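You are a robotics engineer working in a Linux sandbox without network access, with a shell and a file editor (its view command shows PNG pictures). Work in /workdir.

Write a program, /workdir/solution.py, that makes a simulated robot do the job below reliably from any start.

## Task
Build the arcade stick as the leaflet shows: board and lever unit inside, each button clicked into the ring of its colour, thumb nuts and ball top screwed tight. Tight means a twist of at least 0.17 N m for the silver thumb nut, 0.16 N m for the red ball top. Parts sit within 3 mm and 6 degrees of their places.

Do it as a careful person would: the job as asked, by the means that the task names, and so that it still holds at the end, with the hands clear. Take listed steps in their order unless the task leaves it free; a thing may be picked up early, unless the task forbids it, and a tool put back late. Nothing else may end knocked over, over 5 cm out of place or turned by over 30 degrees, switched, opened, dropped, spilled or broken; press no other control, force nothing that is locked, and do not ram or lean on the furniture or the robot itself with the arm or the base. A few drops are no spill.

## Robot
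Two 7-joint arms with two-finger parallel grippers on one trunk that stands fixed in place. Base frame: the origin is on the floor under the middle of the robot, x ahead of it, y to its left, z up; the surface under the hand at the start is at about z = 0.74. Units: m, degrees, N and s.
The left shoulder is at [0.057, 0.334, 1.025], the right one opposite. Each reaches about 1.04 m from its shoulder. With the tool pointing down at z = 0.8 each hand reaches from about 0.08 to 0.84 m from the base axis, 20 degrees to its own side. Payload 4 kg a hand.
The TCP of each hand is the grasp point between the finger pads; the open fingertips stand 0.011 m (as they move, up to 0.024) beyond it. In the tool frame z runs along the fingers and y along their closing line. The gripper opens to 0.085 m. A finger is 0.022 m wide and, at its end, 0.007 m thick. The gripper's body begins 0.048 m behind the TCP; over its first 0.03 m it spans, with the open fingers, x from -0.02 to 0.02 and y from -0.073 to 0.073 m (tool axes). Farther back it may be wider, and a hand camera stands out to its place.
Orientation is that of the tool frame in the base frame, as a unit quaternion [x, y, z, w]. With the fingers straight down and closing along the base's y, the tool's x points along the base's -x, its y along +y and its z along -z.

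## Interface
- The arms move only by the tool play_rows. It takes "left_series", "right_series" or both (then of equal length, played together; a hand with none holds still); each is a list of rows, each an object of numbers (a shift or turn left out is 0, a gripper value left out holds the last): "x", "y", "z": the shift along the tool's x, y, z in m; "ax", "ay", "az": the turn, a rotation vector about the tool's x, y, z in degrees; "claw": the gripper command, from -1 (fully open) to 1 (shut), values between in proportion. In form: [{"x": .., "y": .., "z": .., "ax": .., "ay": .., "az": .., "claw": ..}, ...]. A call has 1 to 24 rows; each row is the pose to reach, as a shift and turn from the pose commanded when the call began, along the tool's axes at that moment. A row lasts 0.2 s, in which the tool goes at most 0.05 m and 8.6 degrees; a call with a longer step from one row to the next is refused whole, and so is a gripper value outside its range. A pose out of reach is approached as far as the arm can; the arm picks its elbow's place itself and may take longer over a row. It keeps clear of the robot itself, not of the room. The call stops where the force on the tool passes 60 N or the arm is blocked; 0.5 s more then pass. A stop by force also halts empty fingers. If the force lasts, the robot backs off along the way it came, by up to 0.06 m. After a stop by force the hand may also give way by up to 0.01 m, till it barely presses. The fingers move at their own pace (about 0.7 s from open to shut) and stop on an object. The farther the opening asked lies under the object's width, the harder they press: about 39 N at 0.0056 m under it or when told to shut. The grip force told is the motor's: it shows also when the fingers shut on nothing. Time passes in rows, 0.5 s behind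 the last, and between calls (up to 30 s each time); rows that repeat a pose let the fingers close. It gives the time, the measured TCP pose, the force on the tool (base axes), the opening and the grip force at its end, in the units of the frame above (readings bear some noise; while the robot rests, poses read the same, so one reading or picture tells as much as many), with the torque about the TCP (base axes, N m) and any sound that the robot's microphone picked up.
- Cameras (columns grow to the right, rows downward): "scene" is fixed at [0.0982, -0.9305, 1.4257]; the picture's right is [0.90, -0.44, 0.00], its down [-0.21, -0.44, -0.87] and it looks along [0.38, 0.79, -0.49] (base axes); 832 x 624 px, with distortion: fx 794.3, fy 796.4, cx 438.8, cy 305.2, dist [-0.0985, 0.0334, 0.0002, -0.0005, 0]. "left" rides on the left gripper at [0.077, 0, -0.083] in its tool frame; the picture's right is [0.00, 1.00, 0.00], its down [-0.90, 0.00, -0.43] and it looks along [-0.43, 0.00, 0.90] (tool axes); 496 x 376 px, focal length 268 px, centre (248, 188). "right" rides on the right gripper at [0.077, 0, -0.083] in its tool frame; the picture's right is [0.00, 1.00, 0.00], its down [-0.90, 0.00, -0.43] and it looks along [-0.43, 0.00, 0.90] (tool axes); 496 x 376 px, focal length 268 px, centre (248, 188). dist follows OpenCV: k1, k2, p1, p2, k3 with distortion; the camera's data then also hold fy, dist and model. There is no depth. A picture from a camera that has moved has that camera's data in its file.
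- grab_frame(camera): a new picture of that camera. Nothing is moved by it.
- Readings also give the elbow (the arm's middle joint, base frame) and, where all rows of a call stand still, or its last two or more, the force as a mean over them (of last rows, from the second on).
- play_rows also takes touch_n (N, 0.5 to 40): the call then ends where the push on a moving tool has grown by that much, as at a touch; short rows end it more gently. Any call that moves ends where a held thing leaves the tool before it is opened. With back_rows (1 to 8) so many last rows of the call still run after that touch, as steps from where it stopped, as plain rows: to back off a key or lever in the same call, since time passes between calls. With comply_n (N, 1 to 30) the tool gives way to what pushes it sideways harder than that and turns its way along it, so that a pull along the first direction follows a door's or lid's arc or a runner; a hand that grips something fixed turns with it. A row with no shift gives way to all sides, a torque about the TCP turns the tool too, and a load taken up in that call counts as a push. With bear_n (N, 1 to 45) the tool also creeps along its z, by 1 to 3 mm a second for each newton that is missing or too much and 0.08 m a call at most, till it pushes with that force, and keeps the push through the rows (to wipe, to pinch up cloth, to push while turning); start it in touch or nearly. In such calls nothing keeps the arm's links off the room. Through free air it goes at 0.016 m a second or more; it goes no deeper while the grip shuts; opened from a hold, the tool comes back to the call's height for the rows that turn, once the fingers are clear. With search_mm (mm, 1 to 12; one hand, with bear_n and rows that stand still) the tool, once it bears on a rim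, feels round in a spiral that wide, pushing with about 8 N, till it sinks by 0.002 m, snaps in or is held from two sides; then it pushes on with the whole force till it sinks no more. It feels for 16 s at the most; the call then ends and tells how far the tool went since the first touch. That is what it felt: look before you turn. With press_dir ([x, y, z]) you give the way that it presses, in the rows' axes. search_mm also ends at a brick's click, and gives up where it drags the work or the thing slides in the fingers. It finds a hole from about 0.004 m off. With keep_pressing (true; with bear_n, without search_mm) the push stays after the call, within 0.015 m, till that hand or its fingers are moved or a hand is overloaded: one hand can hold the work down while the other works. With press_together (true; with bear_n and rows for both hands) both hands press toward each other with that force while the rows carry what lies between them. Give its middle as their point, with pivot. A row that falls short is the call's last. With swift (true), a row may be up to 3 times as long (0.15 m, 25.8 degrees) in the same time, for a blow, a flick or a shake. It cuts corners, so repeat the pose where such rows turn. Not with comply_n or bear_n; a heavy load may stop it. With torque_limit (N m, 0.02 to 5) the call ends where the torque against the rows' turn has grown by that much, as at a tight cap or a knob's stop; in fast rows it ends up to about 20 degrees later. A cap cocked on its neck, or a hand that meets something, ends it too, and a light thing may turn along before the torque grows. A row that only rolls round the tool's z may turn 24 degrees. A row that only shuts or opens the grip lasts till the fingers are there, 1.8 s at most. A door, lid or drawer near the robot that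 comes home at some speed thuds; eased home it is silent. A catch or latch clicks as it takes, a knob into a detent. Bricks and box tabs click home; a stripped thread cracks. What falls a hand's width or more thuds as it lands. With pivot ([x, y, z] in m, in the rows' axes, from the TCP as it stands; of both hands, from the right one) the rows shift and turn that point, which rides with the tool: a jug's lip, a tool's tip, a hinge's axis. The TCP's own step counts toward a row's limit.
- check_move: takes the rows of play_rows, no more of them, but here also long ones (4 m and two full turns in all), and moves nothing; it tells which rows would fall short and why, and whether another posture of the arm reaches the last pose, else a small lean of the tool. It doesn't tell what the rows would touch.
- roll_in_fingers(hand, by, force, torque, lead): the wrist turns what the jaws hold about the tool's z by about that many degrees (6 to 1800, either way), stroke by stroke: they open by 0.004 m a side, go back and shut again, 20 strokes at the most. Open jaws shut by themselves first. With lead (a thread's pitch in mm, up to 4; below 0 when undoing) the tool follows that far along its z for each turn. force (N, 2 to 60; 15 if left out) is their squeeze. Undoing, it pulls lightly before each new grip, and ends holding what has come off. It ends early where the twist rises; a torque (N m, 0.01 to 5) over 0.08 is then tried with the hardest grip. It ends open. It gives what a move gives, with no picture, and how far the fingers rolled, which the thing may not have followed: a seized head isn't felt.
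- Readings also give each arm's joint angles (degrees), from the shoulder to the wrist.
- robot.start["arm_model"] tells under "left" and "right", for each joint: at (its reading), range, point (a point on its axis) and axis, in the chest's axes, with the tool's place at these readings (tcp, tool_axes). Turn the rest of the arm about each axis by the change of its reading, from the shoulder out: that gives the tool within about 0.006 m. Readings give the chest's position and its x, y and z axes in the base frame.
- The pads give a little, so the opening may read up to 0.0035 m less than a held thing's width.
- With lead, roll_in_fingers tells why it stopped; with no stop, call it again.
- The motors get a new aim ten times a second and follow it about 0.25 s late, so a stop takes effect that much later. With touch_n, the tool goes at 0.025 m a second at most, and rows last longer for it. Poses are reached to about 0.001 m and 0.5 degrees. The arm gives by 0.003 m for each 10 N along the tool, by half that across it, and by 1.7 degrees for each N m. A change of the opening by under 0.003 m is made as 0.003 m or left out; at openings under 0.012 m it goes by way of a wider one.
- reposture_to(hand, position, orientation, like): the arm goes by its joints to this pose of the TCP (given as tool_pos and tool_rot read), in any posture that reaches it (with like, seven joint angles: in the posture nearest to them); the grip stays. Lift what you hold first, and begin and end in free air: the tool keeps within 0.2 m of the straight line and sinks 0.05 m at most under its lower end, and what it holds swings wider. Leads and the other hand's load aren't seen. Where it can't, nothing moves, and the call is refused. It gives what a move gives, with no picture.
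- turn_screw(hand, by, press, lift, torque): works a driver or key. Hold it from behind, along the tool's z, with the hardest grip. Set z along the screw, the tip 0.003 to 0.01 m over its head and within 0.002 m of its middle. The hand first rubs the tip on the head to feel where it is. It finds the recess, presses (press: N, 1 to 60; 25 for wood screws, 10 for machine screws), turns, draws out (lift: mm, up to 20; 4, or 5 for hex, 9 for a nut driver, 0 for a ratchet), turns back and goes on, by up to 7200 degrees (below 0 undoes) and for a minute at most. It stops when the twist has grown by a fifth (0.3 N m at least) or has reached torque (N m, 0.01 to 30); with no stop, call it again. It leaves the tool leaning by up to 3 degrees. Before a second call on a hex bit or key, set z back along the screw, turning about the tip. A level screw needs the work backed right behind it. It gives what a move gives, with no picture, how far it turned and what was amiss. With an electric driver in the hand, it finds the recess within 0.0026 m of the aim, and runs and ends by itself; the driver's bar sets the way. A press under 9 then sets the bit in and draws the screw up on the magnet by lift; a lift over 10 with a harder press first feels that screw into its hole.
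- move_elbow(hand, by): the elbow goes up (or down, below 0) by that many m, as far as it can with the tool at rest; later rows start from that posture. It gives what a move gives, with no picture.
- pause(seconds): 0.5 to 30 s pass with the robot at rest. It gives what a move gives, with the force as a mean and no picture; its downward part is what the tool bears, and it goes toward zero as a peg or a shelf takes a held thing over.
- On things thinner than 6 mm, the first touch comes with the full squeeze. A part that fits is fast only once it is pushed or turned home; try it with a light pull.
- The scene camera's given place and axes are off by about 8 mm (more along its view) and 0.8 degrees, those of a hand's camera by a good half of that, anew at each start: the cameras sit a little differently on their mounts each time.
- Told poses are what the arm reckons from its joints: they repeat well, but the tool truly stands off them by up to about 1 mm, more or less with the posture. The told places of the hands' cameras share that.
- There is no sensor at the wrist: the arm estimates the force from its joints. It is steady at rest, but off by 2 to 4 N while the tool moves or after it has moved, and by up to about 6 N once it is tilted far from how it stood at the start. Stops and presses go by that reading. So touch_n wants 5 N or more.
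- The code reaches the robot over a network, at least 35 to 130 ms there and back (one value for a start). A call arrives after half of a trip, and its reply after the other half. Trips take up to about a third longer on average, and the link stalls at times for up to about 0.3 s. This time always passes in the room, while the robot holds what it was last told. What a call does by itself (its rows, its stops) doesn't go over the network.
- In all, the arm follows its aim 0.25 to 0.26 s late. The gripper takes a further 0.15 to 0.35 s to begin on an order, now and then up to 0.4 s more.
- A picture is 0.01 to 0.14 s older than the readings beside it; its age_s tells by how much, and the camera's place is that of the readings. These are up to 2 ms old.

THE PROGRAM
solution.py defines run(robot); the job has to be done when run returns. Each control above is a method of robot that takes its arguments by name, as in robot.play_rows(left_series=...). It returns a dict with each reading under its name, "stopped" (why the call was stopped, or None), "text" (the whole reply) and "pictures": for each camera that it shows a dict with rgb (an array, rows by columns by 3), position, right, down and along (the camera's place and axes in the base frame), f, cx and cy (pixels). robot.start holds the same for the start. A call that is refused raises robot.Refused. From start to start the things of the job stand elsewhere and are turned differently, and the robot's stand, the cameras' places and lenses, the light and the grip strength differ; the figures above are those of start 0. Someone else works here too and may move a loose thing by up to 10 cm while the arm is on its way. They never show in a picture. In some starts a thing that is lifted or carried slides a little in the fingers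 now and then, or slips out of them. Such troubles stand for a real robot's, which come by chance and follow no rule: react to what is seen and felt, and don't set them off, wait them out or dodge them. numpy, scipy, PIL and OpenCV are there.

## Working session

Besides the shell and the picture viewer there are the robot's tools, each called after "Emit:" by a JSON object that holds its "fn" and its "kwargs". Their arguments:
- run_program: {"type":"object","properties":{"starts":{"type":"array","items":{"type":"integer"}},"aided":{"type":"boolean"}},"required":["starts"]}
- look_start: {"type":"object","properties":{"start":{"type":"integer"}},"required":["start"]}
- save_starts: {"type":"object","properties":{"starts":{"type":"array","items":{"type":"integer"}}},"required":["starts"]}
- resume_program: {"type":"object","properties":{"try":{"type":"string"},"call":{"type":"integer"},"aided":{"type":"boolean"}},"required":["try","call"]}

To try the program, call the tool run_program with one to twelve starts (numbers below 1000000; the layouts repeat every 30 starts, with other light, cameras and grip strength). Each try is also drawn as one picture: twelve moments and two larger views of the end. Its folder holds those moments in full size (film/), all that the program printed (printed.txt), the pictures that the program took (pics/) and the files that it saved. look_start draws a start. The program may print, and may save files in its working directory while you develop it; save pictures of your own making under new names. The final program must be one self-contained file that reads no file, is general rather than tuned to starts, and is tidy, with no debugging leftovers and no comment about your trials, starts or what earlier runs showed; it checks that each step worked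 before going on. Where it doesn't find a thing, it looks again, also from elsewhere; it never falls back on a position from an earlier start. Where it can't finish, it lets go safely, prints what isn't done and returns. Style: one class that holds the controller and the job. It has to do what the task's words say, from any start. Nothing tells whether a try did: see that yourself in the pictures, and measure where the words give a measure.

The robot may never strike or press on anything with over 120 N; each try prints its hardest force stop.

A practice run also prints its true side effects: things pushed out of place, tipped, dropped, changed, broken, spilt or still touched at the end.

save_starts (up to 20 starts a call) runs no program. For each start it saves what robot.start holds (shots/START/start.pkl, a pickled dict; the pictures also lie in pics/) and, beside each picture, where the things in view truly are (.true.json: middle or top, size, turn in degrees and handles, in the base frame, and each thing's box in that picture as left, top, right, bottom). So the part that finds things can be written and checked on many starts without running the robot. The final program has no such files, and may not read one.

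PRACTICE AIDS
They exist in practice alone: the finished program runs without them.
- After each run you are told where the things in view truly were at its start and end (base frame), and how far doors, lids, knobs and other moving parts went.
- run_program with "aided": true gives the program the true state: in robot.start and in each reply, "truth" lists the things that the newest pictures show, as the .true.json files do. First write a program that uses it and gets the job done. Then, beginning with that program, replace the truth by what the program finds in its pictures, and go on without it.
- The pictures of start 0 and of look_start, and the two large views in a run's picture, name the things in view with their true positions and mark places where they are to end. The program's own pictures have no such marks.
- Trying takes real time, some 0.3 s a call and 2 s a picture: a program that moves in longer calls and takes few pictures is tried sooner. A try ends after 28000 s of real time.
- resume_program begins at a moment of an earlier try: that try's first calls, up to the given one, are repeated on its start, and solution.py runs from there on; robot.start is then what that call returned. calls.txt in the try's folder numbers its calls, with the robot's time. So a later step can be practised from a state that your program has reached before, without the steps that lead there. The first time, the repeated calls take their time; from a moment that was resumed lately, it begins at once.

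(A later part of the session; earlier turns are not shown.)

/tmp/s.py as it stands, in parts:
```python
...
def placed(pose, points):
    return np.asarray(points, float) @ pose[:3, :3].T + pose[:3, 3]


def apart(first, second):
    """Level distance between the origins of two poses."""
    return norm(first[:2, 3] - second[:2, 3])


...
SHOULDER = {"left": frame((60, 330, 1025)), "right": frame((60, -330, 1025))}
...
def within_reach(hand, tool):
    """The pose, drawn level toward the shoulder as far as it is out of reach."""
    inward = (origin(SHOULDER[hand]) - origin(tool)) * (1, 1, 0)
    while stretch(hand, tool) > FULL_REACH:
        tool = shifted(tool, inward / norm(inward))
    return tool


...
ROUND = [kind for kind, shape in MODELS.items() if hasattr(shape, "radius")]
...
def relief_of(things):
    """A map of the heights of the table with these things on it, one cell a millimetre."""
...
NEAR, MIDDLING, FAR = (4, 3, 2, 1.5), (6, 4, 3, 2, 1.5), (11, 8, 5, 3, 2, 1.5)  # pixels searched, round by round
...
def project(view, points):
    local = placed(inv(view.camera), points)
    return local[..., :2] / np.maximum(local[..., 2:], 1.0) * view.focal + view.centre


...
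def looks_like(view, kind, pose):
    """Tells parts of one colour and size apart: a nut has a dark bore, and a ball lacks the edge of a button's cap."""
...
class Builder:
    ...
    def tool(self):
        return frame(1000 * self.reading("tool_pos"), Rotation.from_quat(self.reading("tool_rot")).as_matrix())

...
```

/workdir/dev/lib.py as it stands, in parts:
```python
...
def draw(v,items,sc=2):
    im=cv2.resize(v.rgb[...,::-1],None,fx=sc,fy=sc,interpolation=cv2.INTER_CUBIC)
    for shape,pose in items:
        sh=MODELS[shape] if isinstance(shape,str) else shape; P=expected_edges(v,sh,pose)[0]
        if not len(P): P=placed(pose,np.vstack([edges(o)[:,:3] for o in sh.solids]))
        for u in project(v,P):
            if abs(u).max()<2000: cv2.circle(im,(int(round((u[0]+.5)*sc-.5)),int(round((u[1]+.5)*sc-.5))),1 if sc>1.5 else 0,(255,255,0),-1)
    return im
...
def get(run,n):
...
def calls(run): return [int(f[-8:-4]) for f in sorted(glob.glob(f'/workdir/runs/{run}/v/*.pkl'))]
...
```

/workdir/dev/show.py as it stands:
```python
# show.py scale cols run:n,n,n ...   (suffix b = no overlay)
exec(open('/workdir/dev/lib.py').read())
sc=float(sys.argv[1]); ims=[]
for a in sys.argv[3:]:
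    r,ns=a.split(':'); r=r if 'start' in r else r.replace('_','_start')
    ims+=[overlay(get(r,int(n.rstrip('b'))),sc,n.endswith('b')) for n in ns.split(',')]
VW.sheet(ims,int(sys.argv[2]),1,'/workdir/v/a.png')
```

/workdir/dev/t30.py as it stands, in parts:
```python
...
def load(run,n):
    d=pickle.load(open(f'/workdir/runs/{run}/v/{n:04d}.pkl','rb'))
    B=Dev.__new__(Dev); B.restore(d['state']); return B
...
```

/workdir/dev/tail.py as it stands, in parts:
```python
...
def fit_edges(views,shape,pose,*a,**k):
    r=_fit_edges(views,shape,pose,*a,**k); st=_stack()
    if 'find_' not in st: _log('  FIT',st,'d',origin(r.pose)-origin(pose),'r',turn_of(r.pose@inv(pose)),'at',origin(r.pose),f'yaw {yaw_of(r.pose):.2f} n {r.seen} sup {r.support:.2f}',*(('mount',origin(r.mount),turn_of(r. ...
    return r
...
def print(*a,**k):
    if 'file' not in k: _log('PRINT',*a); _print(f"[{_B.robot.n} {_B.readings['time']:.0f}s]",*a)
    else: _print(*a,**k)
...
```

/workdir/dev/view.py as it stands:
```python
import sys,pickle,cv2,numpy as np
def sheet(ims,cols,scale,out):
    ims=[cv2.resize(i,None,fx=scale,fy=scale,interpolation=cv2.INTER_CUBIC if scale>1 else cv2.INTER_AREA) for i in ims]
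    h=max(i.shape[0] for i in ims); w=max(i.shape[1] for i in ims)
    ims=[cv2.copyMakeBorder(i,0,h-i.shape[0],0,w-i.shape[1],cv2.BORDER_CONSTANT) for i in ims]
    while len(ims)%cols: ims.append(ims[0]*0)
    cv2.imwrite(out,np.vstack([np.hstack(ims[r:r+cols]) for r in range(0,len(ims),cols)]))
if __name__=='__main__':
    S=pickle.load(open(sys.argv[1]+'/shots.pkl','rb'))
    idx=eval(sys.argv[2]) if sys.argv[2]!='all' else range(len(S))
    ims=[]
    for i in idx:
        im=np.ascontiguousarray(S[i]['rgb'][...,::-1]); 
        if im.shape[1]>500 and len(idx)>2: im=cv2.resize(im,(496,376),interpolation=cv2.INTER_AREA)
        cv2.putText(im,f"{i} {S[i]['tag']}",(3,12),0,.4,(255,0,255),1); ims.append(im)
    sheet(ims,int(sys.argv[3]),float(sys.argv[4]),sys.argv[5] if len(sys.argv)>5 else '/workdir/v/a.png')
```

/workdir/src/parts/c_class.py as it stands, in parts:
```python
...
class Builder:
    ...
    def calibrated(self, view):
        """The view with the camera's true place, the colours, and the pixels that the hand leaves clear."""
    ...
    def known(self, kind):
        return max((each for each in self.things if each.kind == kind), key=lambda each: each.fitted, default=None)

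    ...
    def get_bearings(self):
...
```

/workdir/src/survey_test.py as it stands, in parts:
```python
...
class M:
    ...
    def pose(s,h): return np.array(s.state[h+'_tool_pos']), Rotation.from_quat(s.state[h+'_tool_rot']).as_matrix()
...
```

View /workdir/v/a.png

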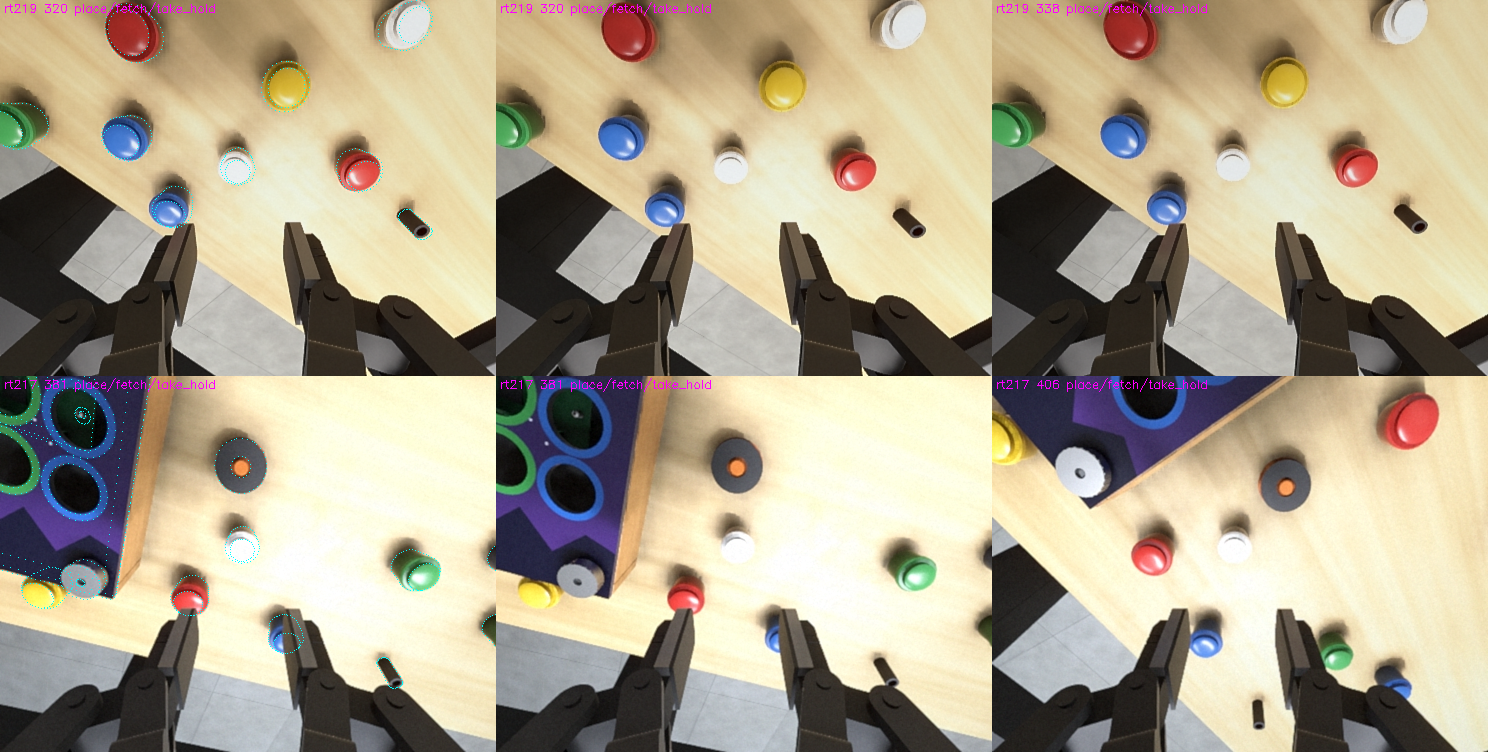

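```bash
cd /workdir && python dev/show.py 1 3 040_224:763,776,776b,794,868,888; W=200 ./lg 040_224 755 797 | head -70
```

```text
755 1397s FIT take/confirm d [0.46 -0.02 0.] at [499.79 -196.15 740.] yaw -0.00 n 76 sup 0.80
756 1398s l take/move 1 [501.2 -195.3 806.4] y30 l0 e [1.4 0.9 -0.7] F [0. -2.1 -1.2] Tz 0.39 w47.6 g0 J96
757 1400s l take/move 6 [501. -196.1 778.4] y30 l0 e [1.2 0.1 -0.7] F [1.2 -1.4 -0.1] Tz 0.38 w47.6 g0 J97
758 1402s l take/close_on/fing 1 [501.1 -196. 778.5] y30 l0 e [1.3 0.2 -0.6] F [1. -1.6 0.1] Tz 0.38 w32.4 g46 J97
759 1402s FIT take/measure_hold d [0.3 -0.14 0.] at [1.48 0.23 38.5] yaw 30.27 n 64 sup 0.92
760 1404s l insert/travel/rise/move 4 [500.6 -196.1 876.5] y30 l0 e [0.8 0.1 -0.9] F [-1.1 -0.7 -2.] Tz 0.16 w32.4 g46 J97
761 1408s l insert/travel 21 [562. 10.7 878.] y-159 l0 e [1.8 0.4 0.6] F [-1.2 -0.8 -1.1] Tz 0.33 w32.4 g46 J-40
762 1410s l insert/travel 4 [567.2 30.3 877.3] y-143 l0 e [1.3 0.4 -0.1] F [-0.7 -0.9 -1.4] Tz 0.25 w32.4 g46 J-53
763 1410s FIT insert/check_hold/measure_hold d [2.27 0.49 0.] at [3.75 0.72 38.5] yaw 30.27 n 62 sup 0.58
763 1410s PRINT Trying again: the blue button slid in the fingers.
764 1413s l put_back/set_down/travel 10 [496.3 -196.6 817.8] y-159 l0 e [0.4 0. -0.7] F [-0.9 0. -0.2] Tz 0.29 w32.4 g45 J-62
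765 1415s l put_back/set_down/move 8 [496.6 -196.7 781.8] y-159 l0 e [0.7 -0.1 2.6] F [2.7 -0.7 3.] Tz 0.46 w32.4 g46 J-61
766 1416s l put_back/set_down/let_go/fing 1 [496.4 -196.6 781.7] y-159 l0 e [0.5 0. 2.5] F [2.9 -1.1 -1.1] Tz 0.46 w42.4 g0 J-61
767 1418s l put_back/set_down/let_go/rise/move 2 [497. -195.9 818.5] y-159 l0 e [1.1 0.7 -0.7] F [-0.8 -2.3 -0.3] Tz 0.27 w42.4 g0 J-62
768 1419s l look_around/look_from/travel/rise/move 5 [496.9 -196.2 939.8] y-159 l0 e [1. 0.4 -0.2] F [-1.1 0.1 0.2] Tz 0.3 w42.4 g0 J-65
769 1424s l look_around/look_from/travel 21 [568. 30.5 940.] y50 l0 e [0.8 0.2 -0.] F [-1.7 -1.2 0.] Tz 0.22 w85.2 g0 J98
771 1428s l look_around/look_from/travel 15 [568.2 29.8 940.] y149 l0 e [1. -0.5 0.] F [-1.4 2. -0.5] Tz 0.33 w85.2 g0 J9
773 1432s l look_around/look_from/travel 15 [568. 30.3 939.6] y-111 l0 e [0.8 -0. -0.4] F [-1.3 -2.9 -0.8] Tz 0.22 w85.2 g0 J-82
775 1437s l take/travel 11 [497.4 -197.4 879.] y-130 l0 e [-0. -0.2 -0.1] F [-0.9 0.3 -0.6] Tz 0.25 w47.2 g0 J-90
776 1437s PRINT Trying again: the blue button is not where it was.
777 1439s l look_around/look_from/travel/rise/move 3 [497.2 -197.1 939.1] y-130 l0 e [-0.2 0.1 -0.9] F [-1.3 -0.6 -1.9] Tz 0.15 w47.2 g0 J-94
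778 1444s l look_around/look_from/travel 21 [498.1 -197.2 939.2] y61 l0 e [0.7 0.2 -0.8] F [-1.4 -1.1 0.9] Tz 0.29 w85.2 g0 J72
779 1446s l look_around/look_from/travel 6 [497.8 -197.7 939.3] y30 l0 e [0.4 -0.3 -0.7] F [-1.3 -1.2 -0.5] Tz 0.22 w85.2 g0 J103
781 1449s l look_around/look_from/travel 15 [497. -197.3 939.5] y129 l0 e [-0.4 0.1 -0.5] F [-1.2 -1.2 -0.8] Tz 0.22 w85.2 g0 J6
783 1453s l look_around/look_from/travel 15 [497.8 -197.3 940.] y-130 l0 e [0.4 0.1 0.] F [-2.4 -2.7 -0.8] Tz 0.29 w85.2 g0 J-93
785 1462s l take_stock/note_fallen/look_around/look_from/travel 21 [498.1 -196.5 939.8] y62 l0 e [0.5 0.3 -0.2] F [0.2 -0.2 0.3] Tz 0.18 w85.2 g0 J72
786 1464s l take_stock/note_fallen/look_around/look_from/travel 9 [496.9 -196.4 848.3] y30 l0 e [-0.7 0.3 -0.9] F [-2.5 -1.2 -1.4] Tz 0.29 w85.2 g0 J104
788 1468s l take_stock/note_fallen/look_around/look_from/travel 15 [498.1 -196.6 849.] y129 l0 e [0.5 0.1 -0.2] F [-0.8 -2.1 -0.7] Tz 0.1 w85.2 g0 J10
790 1472s l take_stock/note_fallen/look_around/look_from/travel 15 [498.2 -196.4 849.2] y-130 l0 e [0.6 0.3 0.] F [-1.1 -1.4 -1.5] Tz 0.34 w85.2 g0 J-86
791 1472s FIT take_stock/note_fallen/settled d [0.05 -0.08 0.] r [0. 0. 0.18] at [497.62 -196.57 740.] yaw -0.21 n 228 sup 0.81
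792 1474s l take/travel/rise/move 1 [498.2 -196.5 879.5] y-130 l0 e [0.4 0.1 0.4] F [-0.9 -0.1 -2.4] Tz 0.17 w85.2 g0 J-87
793 1476s l take/travel 3 [498.1 -196.6 879.3] y-130 l0 e [-0.1 -0.2 0.2] F [0. -0.5 -1.3] Tz 0.22 w47.2 g0 J-88
794 1476s PRINT Trying again: the blue button is not where it was.
795 1478s l look_around/look_from/travel/rise/move 3 [497.9 -196.5 939.6] y-130 l0 e [-0.3 -0. -0.4] F [1.4 -1.3 -1.] Tz 0.35 w47.2 g0 J-92
796 1482s l look_around/look_from/travel 21 [498.7 -196.8 939.6] y62 l0 e [0.6 -0.2 -0.4] F [-1.2 -1.5 -0.9] Tz 0.27 w85.2 g0 J74
797 1484s l look_around/look_from/travel 6 [498.2 -196.4 940.] y30 l0 e [0.1 0.2 0.] F [1.1 -1.5 -3.1] Tz 0.31 w85.2 g0 J104
```

View /workdir/v/a.png

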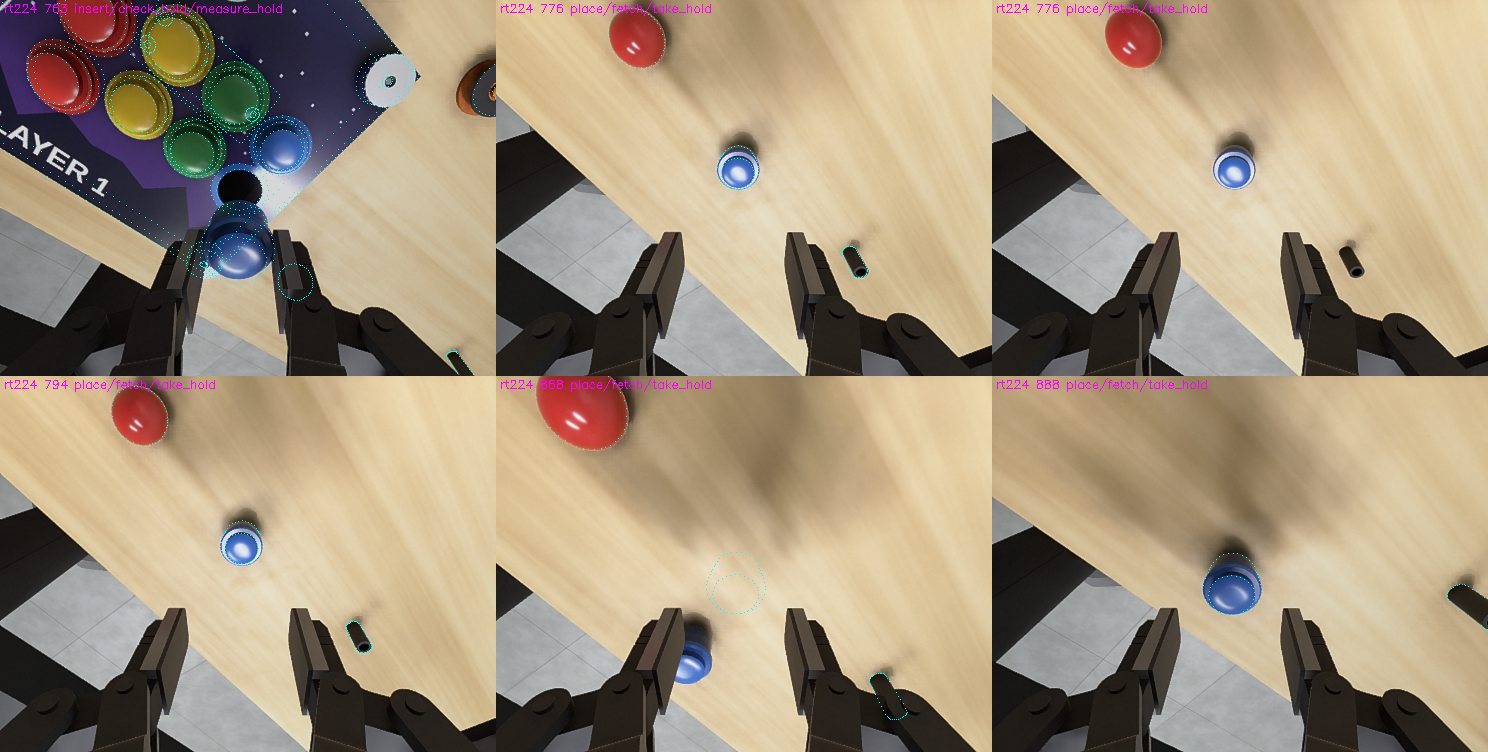

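```bash
cd /workdir && cat > dev/t35.py <<'EOF'
import pickle,glob,numpy as np,sys
R=[]
for f in glob.glob('/workdir/shots/*/start.pkl'):
    s=int(f.split('/')[-2]); d=pickle.load(open(f,'rb'))['pictures']
    R.append((s,*[round(float((d[c]['rgb'][:250,:,1]>=250).mean()),2) for c in('left','right','scene')],*[int(np.percentile(d[c]['rgb'][:250,:,2],80)) for c in('left','right','scene')]))
print(len(R))
for k in (1,2): print(sorted(R,key=lambda r:-r[k]-r[k+3]/1000)[:8])
print('dark',sorted(R,key=lambda r:r[4])[:6])
EOF
python dev/t35.py; ls runs/040_start215 runs/040_start215/pics | head -30
```

```text
71
[(1009, 0.1, 0.0, 0.01, 168, 136, 189), (1033, 0.01, 0.0, 0.01, 161, 148, 177), (21, 0.01, 0.0, 0.0, 154, 145, 179), (1011, 0.01, 0.0, 0.0, 154, 145, 174), (1038, 0.01, 0.0, 0.0, 152, 156, 180), (1016, 0.01, 0.0, 0.0, 149, 154, 185), (1019, 0.01, 0.0, 0.0, 148, 144, 186), (1021, 0.01, 0.0, 0.0, 147, 137, 174)]
[(4, 0.0, 0.1, 0.0, 124, 176, 148), (1036, 0.0, 0.01, 0.03, 121, 178, 172), (26, 0.0, 0.01, 0.0, 150, 173, 207), (1006, 0.0, 0.0, 0.0, 151, 163, 201), (17, 0.0, 0.0, 0.01, 142, 158, 177), (1024, 0.0, 0.0, 0.01, 152, 157, 206), (15, 0.0, 0.0, 0.0, 143, 157, 189), (1038, 0.01, 0.0, 0.0, 152, 156, 180)]
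dark [(18, 0.0, 0.0, 0.0, 89, 103, 153), (27, 0.0, 0.0, 0.0, 101, 135, 143), (19, 0.0, 0.0, 0.0, 101, 116, 153), (1005, 0.0, 0.0, 0.0, 103, 132, 154), (24, 0.0, 0.0, 0.0, 103, 121, 153), (1027, 0.0, 0.0, 0.0, 108, 121, 163)]
runs/040_start215:
calls.txt
film
film.png
log.txt
pics
printed.txt
solution.py
v

runs/040_start215/pics:
000_left.json
000_left.png
000_right.json
000_right.png
000_scene.json
000_scene.png
004_right.json
004_right.png
006_right.json
006_right.png
008_right.json
008_right.png
012_left.json
012_left.png
014_left.json
014_left.png
017_left.json
017_left.png
019_left.json
```

Emit:
{"fn": "save_starts", "kwargs": {"starts": [215,217,219,2000,2001,2002,2003,2004,2005,2006,2007,2008,2009,2010,2011,2012,2013,2014,2015,2016]}}

```text
shots/215: start.pkl, pics/000_scene.true.json, pics/000_right.true.json, pics/000_left.true.json
shots/217: start.pkl, pics/000_scene.true.json, pics/000_right.true.json, pics/000_left.true.json
shots/219: start.pkl, pics/000_scene.true.json, pics/000_right.true.json, pics/000_left.true.json
shots/2000: start.pkl, pics/000_scene.true.json, pics/000_right.true.json, pics/000_left.true.json
shots/2001: start.pkl, pics/000_scene.true.json, pics/000_right.true.json, pics/000_left.true.json
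shots/2002: start.pkl, pics/000_scene.true.json, pics/000_right.true.json, pics/000_left.true.json
shots/2003: start.pkl, pics/000_scene.true.json, pics/000_right.true.json, pics/000_left.true.json
shots/2004: start.pkl, pics/000_scene.true.json, pics/000_right.true.json, pics/000_left.true.json
shots/2005: start.pkl, pics/000_scene.true.json, pics/000_right.true.json, pics/000_left.true.json
shots/2006: start.pkl, pics/000_scene.true.json, pics/000_right.true.json, pics/000_left.true.json
shots/2007: start.pkl, pics/000_scene.true.json, pics/000_right.true.json, pics/000_left.true.json
shots/2008: start.pkl, pics/000_scene.true.json, pics/000_right.true.json, pics/000_left.true.json
shots/2009: start.pkl, pics/000_scene.true.json, pics/000_right.true.json, pics/000_left.true.json
shots/2010: start.pkl, pics/000_scene.true.json, pics/000_right.true.json, pics/000_left.true.json
shots/2011: start.pkl, pics/000_scene.true.json, pics/000_right.true.json, pics/000_left.true.json
shots/2012: start.pkl, pics/000_scene.true.json, pics/000_right.true.json, pics/000_left.true.json
shots/2013: start.pkl, pics/000_scene.true.json, pics/000_right.true.json, pics/000_left.true.json
shots/2014: start.pkl, pics/000_scene.true.json, pics/000_right.true.json, pics/000_left.true.json
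shots/2015: start.pkl, pics/000_scene.true.json, pics/000_right.true.json, pics/000_left.true.json
shots/2016: start.pkl, pics/000_scene.true.json, pics/000_right.true.json, pics/000_left.true.json
```

```bash
cd /workdir && python dev/t35.py; cat > dev/t36.py <<'EOF'
exec(open('/workdir/dev/lib.py').read())
ims=[]
for s in (215,217,1009):
    d=pickle.load(open(f'/workdir/shots/{s}/start.pkl','rb'))['pictures']
    ims+= [cv2.resize(d[c]['rgb'][...,::-1],(496,376)) for c in('left','right','scene')]
VW.sheet(ims,3,1,'/workdir/v/a.png')
EOF
python dev/t36.py
```

```text
91
[(215, 0.52, 0.0, 0.0, 248, 157, 169), (1009, 0.1, 0.0, 0.01, 168, 136, 189), (217, 0.01, 0.0, 0.0, 168, 181, 184), (1033, 0.01, 0.0, 0.01, 161, 148, 177), (21, 0.01, 0.0, 0.0, 154, 145, 179), (1011, 0.01, 0.0, 0.0, 154, 145, 174), (1038, 0.01, 0.0, 0.0, 152, 156, 180), (1016, 0.01, 0.0, 0.0, 149, 154, 185)]
[(4, 0.0, 0.1, 0.0, 124, 176, 148), (1036, 0.0, 0.01, 0.03, 121, 178, 172), (26, 0.0, 0.01, 0.0, 150, 173, 207), (217, 0.01, 0.0, 0.0, 168, 181, 184), (219, 0.0, 0.0, 0.0, 117, 174, 184), (2013, 0.0, 0.01, 0.01, 157, 160, 192), (1006, 0.0, 0.0, 0.0, 151, 163, 201), (17, 0.0, 0.0, 0.01, 142, 158, 177)]
dark [(18, 0.0, 0.0, 0.0, 89, 103, 153), (27, 0.0, 0.0, 0.0, 101, 135, 143), (19, 0.0, 0.0, 0.0, 101, 116, 153), (1005, 0.0, 0.0, 0.0, 103, 132, 154), (24, 0.0, 0.0, 0.0, 103, 121, 153), (2012, 0.0, 0.0, 0.0, 104, 105, 147)]
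```

View /workdir/v/a.png

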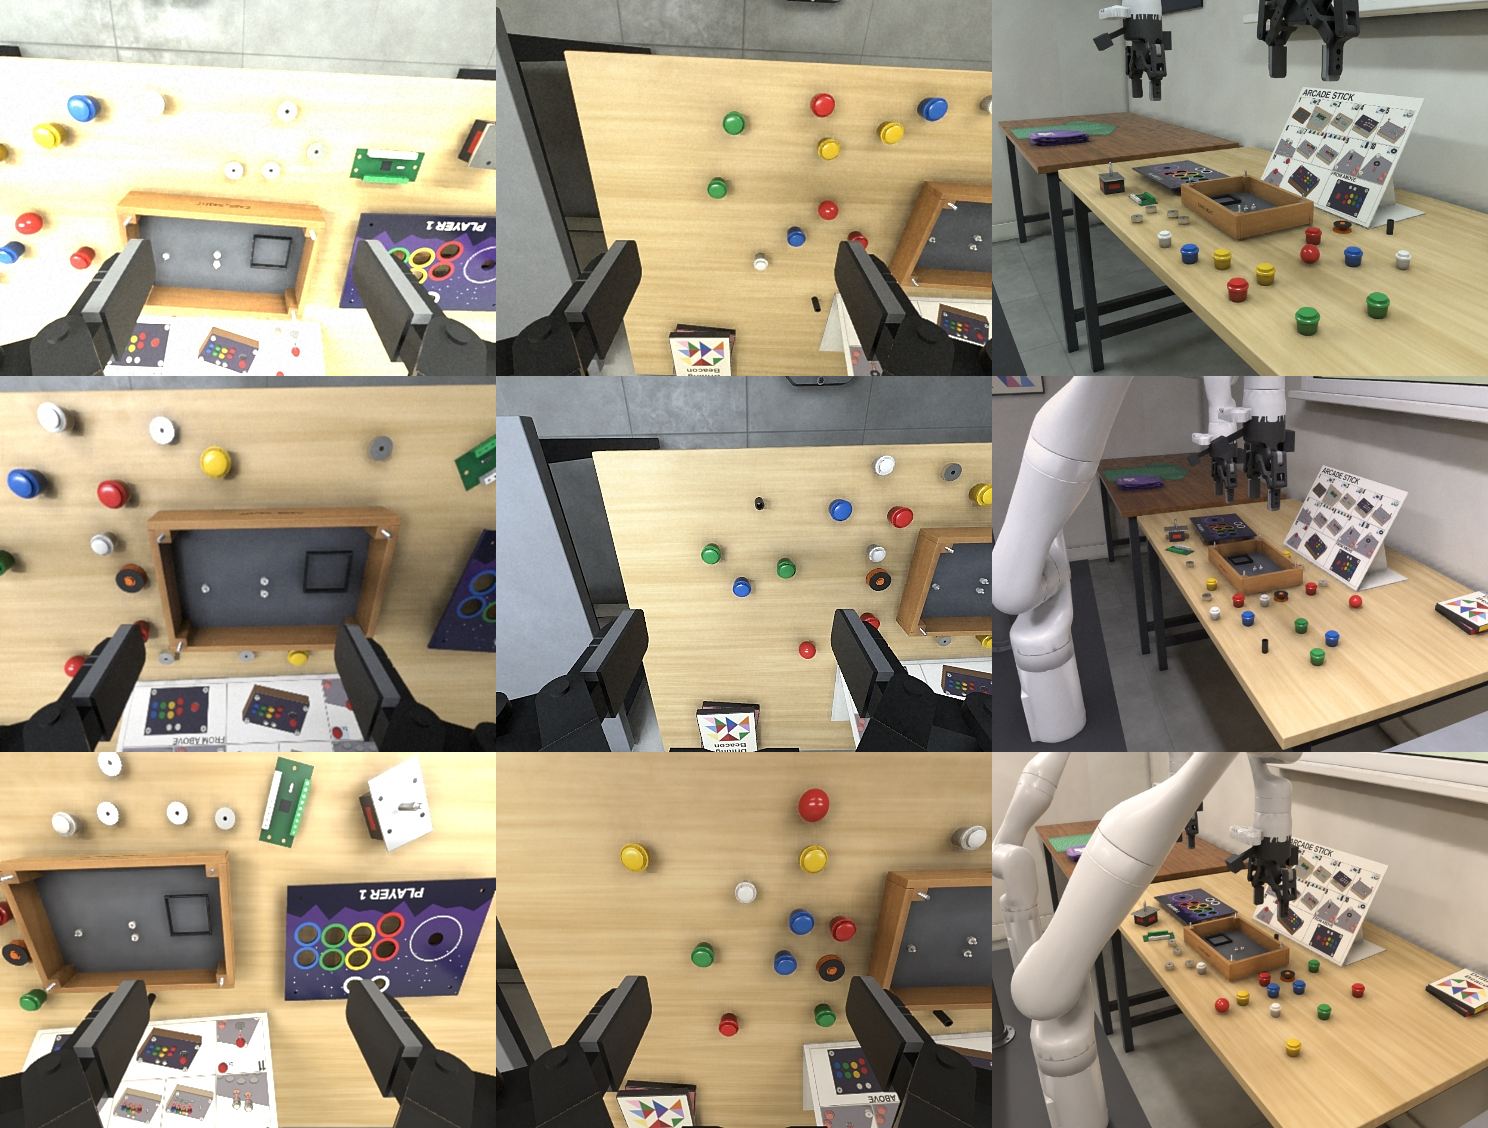

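```bash
cd /workdir && cat > dev/t37.py <<'EOF'
exec(open('/workdir/dev/lib.py').read())
import re,os
ims=[]
for f in sorted(glob.glob('/workdir/runs/0[234]*_start*/log.txt')):
    run=f.split('/')[-2]; k=0
    for l in open(f):
        m=re.match(r'(\d+) \S+ PRINT Trying again: the (.*) is not where it was',l)
        if not m or m.group(2) not in ROUND or not os.path.exists(f'/workdir/runs/{run}/v/{int(m.group(1)):04d}.pkl'): continue
        try: v=get(run,int(m.group(1)))
        except Exception as e: continue
        c=[t for t in v.things if t.kind==m.group(2) and not t.fitted]
        if not c: continue
        p=min(c,key=lambda t:apart(t.pose,v.tool))
        try: rel=relief_of([t for t in v.things if t is not p])
        except Exception: continue
        fit=fit_edges([v],p.shape,p.pose,(4,4,0,0,0,0),rel,NEAR); k+=1
        print(run,v.n,p.kind,'h',int(v.tool[2,3]-p.pose[2,3]),'fallen',getattr(p,'fallen',None),fit.seen,round(fit.support,2),looks_like(v,p.kind,fit.pose),round(apart(fit.pose,p.pose),1))
        if k<3:
            u=project(v,placed(p.pose,[(0,0,15)]))[0]; im=cv2.getRectSubPix(draw(v,[(p.shape,fit.pose)],1.5),(150,150),tuple(map(float,u*1.5))); cv2.putText(im,f'{run[-3:]} {v.n} {fit.support:.2f}',(2,11),0,.4,(255,0,255),1); ims.append(im)
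VW.sheet(ims,10,1,'/workdir/v/a.png')
EOF
python dev/t37.py
```

```text
021_start34 430 washer h 120 fallen None 50 0.22 True 2.9
021_start34 439 washer h 119 fallen None 50 0.46 True 5.0
021_start34 448 washer h 119 fallen None 50 0.44 True 4.7
021_start34 457 washer h 120 fallen None 50 0.46 True 4.6
021_start34 466 washer h 119 fallen None 50 0.18 True 0.2
023_start113 220 nut h 62 fallen None 84 0.11 False 1.7
023_start90 525 yellow button h 137 fallen None 76 0.8 True 2.7
023_start90 647 washer h 120 fallen None 49 0.82 True 0.6
023_start90 656 washer h 119 fallen None 49 0.8 True 0.2
023_start90 665 washer h 119 fallen None 47 0.85 True 0.5
023_start90 674 washer h 120 fallen None 45 0.93 True 0.2
023_start96 577 washer h 119 fallen None 46 0.83 True 0.4
023_start96 587 washer h 119 fallen None 46 0.83 True 3.7
024_start122 526 blue button h 140 fallen None 76 0.0 True 0.0
024_start122 600 washer h 55 fallen None 45 0.36 True 2.0
024_start122 612 washer h 54 fallen None 45 0.36 True 1.5
024_start130 121 ball h 64 fallen None 44 0.02 True 0.8
024_start132 461 red button h 74 fallen None 76 0.0 False 0.0
024_start135 336 white button h 73 fallen None 76 0.57 True 0.5
024_start135 347 white button h 74 fallen None 76 0.45 True 0.2
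024_start135 358 white button h 74 fallen None 76 0.58 True 0.5
024_start135 377 white button h 74 fallen None 76 0.58 True 0.2
024_start147 571 yellow button h 72 fallen None 76 0.83 True 0.2
025_start161 504 yellow button h 139 fallen None 76 0.51 True 1.2
025_start161 514 yellow button h 139 fallen None 76 0.55 True 1.1
025_start161 545 yellow button h 138 fallen None 76 0.49 True 0.5
025_start161 555 yellow button h 139 fallen None 76 0.45 True 0.5
025_start164 469 yellow button h 138 fallen None 76 0.12 True 1.3
025_start166 352 white button h 75 fallen None 76 0.04 True 5.0
025_start167 300 nut h 127 fallen None 84 0.95 True 1.2
025_start168 209 nut h 63 fallen None 84 0.04 False 1.5
025_start169 399 white button h 74 fallen None 76 0.01 True 0.4
025_start172 544 red button h 74 fallen None 76 0.05 False 2.2
029_start50 216 white button h 74 fallen False 76 0.09 True 3.2
029_start50 697 ball h 129 fallen True 42 0.38 True 0.7
029_start51 632 red button h 74 fallen False 76 0.07 False 3.1
034_start194 392 white button h 75 fallen False 76 0.01 True 1.2
034_start202 305 nut h 127 fallen False 84 0.74 True 0.9
034_start208 353 white button h 74 fallen False 76 0.05 True 3.0
040_start200 402 yellow button h 75 fallen False 76 0.04 True 1.6
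040_start208 432 blue button h 74 fallen False 76 0.05 True 2.2
040_start212 92 nut h 62 fallen False 84 0.04 False 1.2
040_start213 158 nut h 62 fallen False 84 0.14 False 2.1
040_start217 381 white button h 140 fallen False 76 0.55 True 0.6
040_start217 406 white button h 139 fallen False 76 0.61 True 0.5
040_start217 475 white button h 140 fallen False 76 0.53 True 1.4
040_start217 492 white button h 139 fallen False 76 0.61 True 0.2
040_start217 524 white button h 139 fallen False 76 0.57 True 0.2
040_start217 549 white button h 139 fallen False 76 0.51 True 0.4
040_start217 574 white button h 139 fallen False 76 0.49 True 0.7
040_start217 592 white button h 139 fallen False 76 0.49 True 0.1
040_start217 617 white button h 139 fallen False 76 0.45 True 0.4
040_start217 649 white button h 139 fallen False 76 0.33 True 0.2
040_start218 486 red button h 139 fallen False 76 0.09 False 3.2
040_start219 320 white button h 138 fallen False 76 0.66 True 2.5
040_start219 338 white button h 140 fallen False 76 0.55 True 0.5
040_start219 356 white button h 139 fallen False 76 0.62 True 0.5
040_start219 374 white button h 139 fallen False 76 0.63 True 0.8
040_start219 392 white button h 139 fallen False 76 0.63 True 0.2
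040_start219 410 white button h 139 fallen False 76 0.62 True 0.4
040_start219 428 white button h 139 fallen False 76 0.66 True 0.3
040_start219 446 white button h 139 fallen False 76 0.67 True 0.4
040_start219 464 white button h 139 fallen False 76 0.62 True 0.3
040_start219 482 white button h 140 fallen False 76 0.63 True 0.2
040_start224 776 blue button h 139 fallen False 76 0.74 True 1.1
040_start224 794 blue button h 139 fallen False 76 0.72 True 0.4
040_start224 812 blue button h 138 fallen False 76 0.71 True 0.3
040_start224 830 blue button h 139 fallen False 76 0.71 True 0.1
040_start224 848 blue button h 139 fallen False 76 0.74 True 0.3
040_start224 868 blue button h 74 fallen False 76 0.03 True 0.3
```

View /workdir/v/a.png

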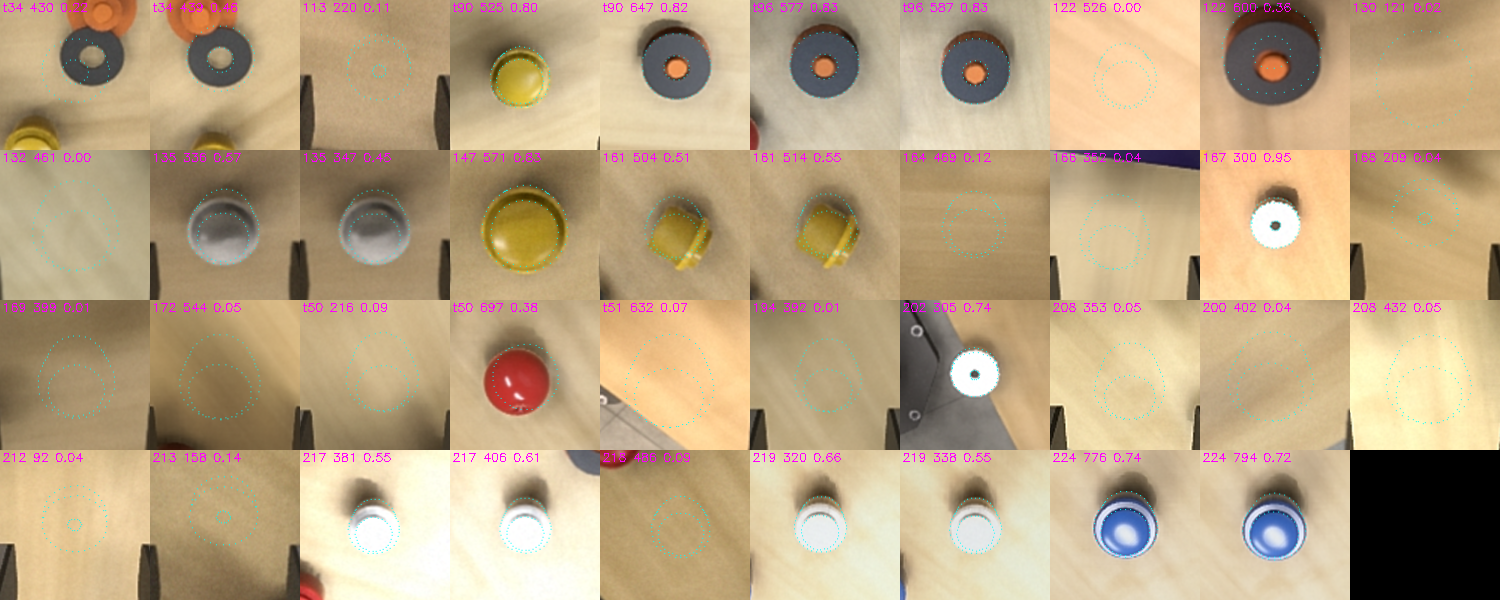

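```bash
cd /workdir && cp -r src/parts src/parts_040 && grep -n -A4 '^def thing' src/parts/a_geometry.py; sed -n '/"leaflet": model/,/^def relief_of/p' src/parts/a_geometry.py; python - <<'EOF'
import json
d=json.load(open('/workdir/shots/215/pics/000_scene.true.json'))
d=d if isinstance(d,list) else d
print(type(d)); print(str(d)[:600]); print([t['name'] for t in (d if isinstance(d,list) else d['things'])])
EOF
```

```text
320:def thing(kind, pose, quality=0.0):
321-    return SimpleNamespace(kind=kind, shape=MODELS[kind], pose=pose, quality=quality, fitted=kind == "case",
322-                           fallen=False)
323-
324-
    "leaflet": model([rectangle(10, 440, 1.45 * (x + 5), x) for x in range(5, 200, 10)], symmetry=360,
                     patches=[("table", -1, [rectangle(40, 400, 0, 24)], []),
                              ("pale", 1, [rectangle(12, 400, 0, 8)], []),
                              ("table", 1, [rectangle(16, 400, 0, -12)], []),
                              ("table", 1, [rectangle(30, 30, 0, 10, y) for y in (-245, 245)], [])]),
}
ROUND = [kind for kind, shape in MODELS.items() if hasattr(shape, "radius")]


def thing(kind, pose, quality=0.0):
    return SimpleNamespace(kind=kind, shape=MODELS[kind], pose=pose, quality=quality, fitted=kind == "case",
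                           fallen=False)


def toppled(part):
    return part.kind in ROUND and tilt_of(part.pose) > 20


def size_of(shape):
    return norm(np.vstack(shape.solids)[:, :2], axis=1).max()


def gripping(pose, grip, yaw=0, lean=0, floor=-np.inf):
    """The pose of the tool that holds a thing by a grip, with the fingertips no lower than the floor."""
    tool = (pose @ pointing_down(grip.point, grip.yaw + yaw, lean)
            @ upright((0, 0, grip.depth - tip_reach(grip.width)), grip.roll))
    return raised(tool, max(0, floor - 0.3 - placed(tool, np.vstack(finger_faces(grip.width)))[:, 2].min()))


def relief_of(things):
<class 'dict'>
{'time_s': 0.0, 'things': [{'name': 'arcade stick case', 'centre': [0.696, 0.186, 0.774], 'size': [0.28, 0.19, 0.068], 'yaw': -95.0, 'tilt': 0, 'foot_top_z': [0.74, 0.808], 'box': [316, 282, 540, 397]}, {'name': 'encoder board', 'centre': [0.55, 0.423, 0.745], 'size': [0.096, 0.045, 0.011], 'yaw': 86.0, 'tilt': 0, 'foot_top_z': [0.74, 0.751], 'box': [229, 318, 278, 342]}, {'name': 'lever unit', 'centre': [0.514, 0.548, 0.78], 'size': [0.054, 0.084, 0.08], 'yaw': 174.0, 'tilt': 0, 'foot_top_z': [0.74, 0.82], 'box': [178, 268, 223, 324]}, {'name': 'top panel', 'centre': [0.713, 0.529, 0.764], 's
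['arcade stick case', 'encoder board', 'lever unit', 'top panel', 'shaft cover', 'dust washer', 'silver thumb nut', 'silver thumb nut', 'silver thumb nut', 'silver thumb nut', 'red arcade button', 'yellow arcade button', 'green arcade button', 'blue arcade button', 'red arcade button', 'yellow arcade button']
```

```bash
cd /workdir && cat > dev/t38.py <<'EOF'
# replay the first survey offline: t38.py gain [n|starts...]
import os
exec(open('/workdir/dev/lib.py').read()); exec(open('/workdir/src/parts/c_class.py').read())
import json
cv2.setNumThreads(1)
def kind_of(n):
    for k,w in (('case','case'),('board','board'),('lever','lever'),('panel','top panel'),('cover','cover'),('washer','washer'),('nut','nut'),('ball','ball')):
        if w in n and 'rest' not in n and 'stand' not in n: return k
    if 'button' in n: return n.split()[0]+' button' if 'white' not in n else 'white button'
def truth(s):
    T={}
    for q in [s]+[int(d.split('/')[-1]) for d in glob.glob('/workdir/shots/*') if int(d.split('/')[-1])%30==s%30]:
        for f in glob.glob(f'/workdir/shots/{q}/pics/*.true.json'):
            for t in json.load(open(f))['things']:
                if kind_of(t['name']): T[(kind_of(t['name']),*np.round(t['centre'][:2],2))]=(kind_of(t['name']),1000*np.array(t['centre'][:2]))
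    return list(T.values())
class Out(Exception): pass
class R(Builder):
    def __init__(s,run,gain):
        s.run=run; s.cs=calls(run); s.gain=gain; s.hand='left'; s.mount=dict.fromkeys(SHOULDER,np.eye(4)); s.table_tone=dict.fromkeys(SHOULDER,np.zeros(3)); s.things=[]; s.held=s.sought=s.table_top=None; s.views=[]
    def reading(s,n): return np.ones(7)
    def switch_to(s,h): s.hand=h
    use=switch_to
    def look_from(s,poses):
        out=[]
        for p in poses:
            if not s.cs: raise Out()
            v=get(s.run,s.cs.pop(0))
            if apart(v.tool,within_reach(s.hand,p))>15: raise Out()
            if s.gain!=1:
                v.rgb=np.uint8(np.clip(v.rgb*s.gain[s.hand],0,255)); v.image=cv2.GaussianBlur(v.rgb.astype(np.float32),(0,0),.7)
            out.append(s.calibrated(v)); s.views.append((s.hand,v))
        return out
def runs():
    D={}
    for d in sorted(glob.glob('/workdir/runs/0[2-9]*_start*/v')):
        run=d.split('/')[-2]; cs=calls(run)
        if run>='023' and len(cs)>10 and cs[0]<=12: D[int(run[9:])]=run
    return D
def one(a):
    s,run,level=a; gain=1
    if level:
        cs=calls(run); gain={}
        for h,ns in (('right',cs[:3]),('left',cs[3:8])): gain[h]=max(1,level/np.percentile([get(run,n).rgb[:250,:,2] for n in ns],70))
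    b=R(run,gain); msg=''
    try: b.get_bearings()
    except Out: msg='MORE'
    except LookupError as e: msg=str(e)
    T=truth(s); things=[t for t in b.things if t.kind not in('rest','spool','leaflet')]
    miss=[k for k,p in T if not any(t.kind==k and norm(t.pose[:2,3]-p)<8 for t in things)]
    false=[(t.kind,round(float(t.quality),2)) for t in things if not any(t.kind==k and norm(t.pose[:2,3]-p)<8 for k,p in T)]
    return s,msg,miss,false,bool(b.known('leaflet')),None if b.table_top is None else int(b.table_top.sum()/1000),np.round(b.table_tone['left'],2)
if __name__=='__main__':
    from multiprocessing import Pool
    D=runs(); level=float(sys.argv[1]); S=[int(x) for x in sys.argv[2:]]
    if len(S)==1 and S[0]<0: S=sorted(D)[S[0]:]
    res=Pool(2).map(one,[(s,D[s],level) for s in S or D],1)
    for r in res:
        if r[1] or r[2] or r[3] or not r[4] or len(res)<4: print(*[x if not isinstance(x,list) or len(x)<8 else f'<{len(x)}>' for x in r])
    print(len(res),'miss',sum(len(r[2]) for r in res),'false',sum(len(r[3]) for r in res),'noleaflet',sum(not r[4] for r in res))
EOF
time OMP_NUM_THREADS=1 python dev/t38.py 0 -30
```

```text
162  [] [('green button', 0.63), ('blue button', 0.39), ('white button', 0.55), ('white button', 0.44), ('ball', 0.44)] True 815 [0.07 0.26 5.06]
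163  [] [('blue button', 0.46), ('white button', 0.28), ('ball', 0.5), ('green button', 0.21), ('white button', 0.08)] True 745 [0.18 0.34 5.37]
164  [] [('white button', 0.4), ('white button', 0.43), ('ball', 0.29), ('green button', 0.22), ('blue button', 0.17)] True 773 [0.16 0.32 5.22]
166  [] [('green button', 0.25), ('white button', 0.55), ('white button', 0.6), ('ball', 0.36), ('blue button', 0.19)] True 803 [0.12 0.26 5.37]
167  [] [('ball', 0.33), ('green button', 0.21), ('white button', 0.17), ('white button', 0.23)] True 778 [0.14 0.33 5.36]
168  [] [('blue button', 0.39), ('ball', 0.26), ('white button', 0.23), ('white button', 0.4), ('green button', 0.19)] True 784 [0.18 0.39 5.23]
169  [] [('green button', 0.56), ('blue button', 0.44), ('white button', 0.51), ('white button', 0.43), ('ball', 0.15)] True 792 [0.15 0.31 5.23]
172  ['green button'] [('green button', 0.51), ('green button', 0.38), ('blue button', 0.69), ('white button', 0.41), ('white button', 0.52), ('ball', 0.25)] True 754 [0.17 0.37 5.21]
177  ['nut'] [('ball', 0.19), ('green button', 0.43), ('blue button', 0.83), ('white button', 0.17), ('white button', 0.37)] True 793 [0.13 0.27 5.31]
183  ['board'] [('blue button', 0.37), ('white button', 0.51), ('white button', 0.47), ('ball', 0.25), ('green button', 0.33)] True 744 [0.17 0.38 5.23]
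184  ['nut'] [('ball', 0.45), ('blue button', 0.41), ('white button', 0.32), ('green button', 0.21), ('white button', 0.29)] True 763 [0.19 0.35 5.39]
190  [] [('white button', 0.35), ('green button', 0.18), ('blue button', 0.29), ('white button', 0.34), ('ball', 0.4)] True 738 [0.2  0.35 5.26]
191  [] [('green button', 0.4), ('blue button', 0.19), ('white button', 0.5), ('white button', 0.66), ('cover', 0.0), ('ball', 0.28)] True 778 [0.12 0.3  5.25]
193  [] [('blue button', 0.44), ('white button', 0.29), ('ball', 0.71), ('green button', 0.22), ('white button', 0.12)] True 747 [0.16 0.31 5.15]
194  [] [('white button', 0.38), ('ball', 0.26), ('green button', 0.35), ('blue button', 0.15), ('white button', 0.23)] True 763 [0.09 0.27 5.31]
200  [] [('green button', 0.27), ('white button', 0.36), ('white button', 0.57), ('ball', 0.18), ('blue button', 0.14)] True 821 [0.14 0.28 5.35]
201  [] [('green button', 0.52), ('blue button', 0.13), ('white button', 0.6), ('white button', 0.44), ('ball', 0.25)] True 819 [0.2  0.35 5.34]
202  [] [('green button', 0.61), ('blue button', 0.75), ('white button', 0.52), ('white button', 0.54), ('ball', 0.24)] True 755 [0.17 0.31 5.29]
205  [] [('green button', 0.67), ('white button', 0.52), ('white button', 0.65), ('blue button', 0.16), ('ball', 0.27)] True 823 [0.13 0.29 5.32]
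208  [] [('green button', 0.62), ('blue button', 0.31), ('white button', 0.3), ('cover', 0.03), ('ball', 0.33), ('white button', 0.22)] True 824 [0.12 0.34 5.23]
209  [] [('ball', 0.43), ('blue button', 0.65), ('white button', 0.34), ('white button', 0.4), ('green button', 0.49)] True 779 [0.09 0.26 5.14]
211  [] [('blue button', 0.14), ('white button', 0.49), ('white button', 0.36), ('green button', 0.38), ('ball', 0.13)] True 813 [0.12 0.33 5.2 ]
212  [] [('ball', 0.45), ('green button', 0.61), ('blue button', 0.48), ('white button', 0.67), ('white button', 0.31)] True 773 [0.14 0.3  5.29]
213  ['board'] [('blue button', 0.45), ('white button', 0.45), ('white button', 0.45), ('ball', 0.4), ('green button', 0.36)] True 754 [0.14 0.31 5.1 ]
215 no panel is to be seen <17> [] False None [0.25 0.36 5.33]
216  [] [('blue button', 0.46), ('white button', 0.35), ('white button', 0.36), ('ball', 0.56), ('green button', 0.34)] True 773 [0.15 0.31 5.28]
217  [] [('blue button', 0.48), ('white button', 0.42), ('green button', 0.28), ('white button', 0.02), ('ball', 0.16)] True 775 [0.12 0.25 5.38]
218  [] [('white button', 0.63), ('white button', 0.37), ('ball', 0.29), ('green button', 0.31), ('blue button', 0.25)] True 784 [0.16 0.36 5.27]
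219  [] [('blue button', 0.33), ('white button', 0.59), ('white button', 0.19), ('ball', 0.35), ('green button', 0.18)] True 807 [0.15 0.31 5.18]
224  [] [('white button', 0.35), ('white button', 0.39), ('ball', 0.28), ('green button', 0.21), ('blue button', 0.13)] True 772 [0.13 0.26 5.25]
30 miss 22 false 147 noleaflet 1
real	3m58.832s
user	7m47.675s
sys	0m0.904s
```

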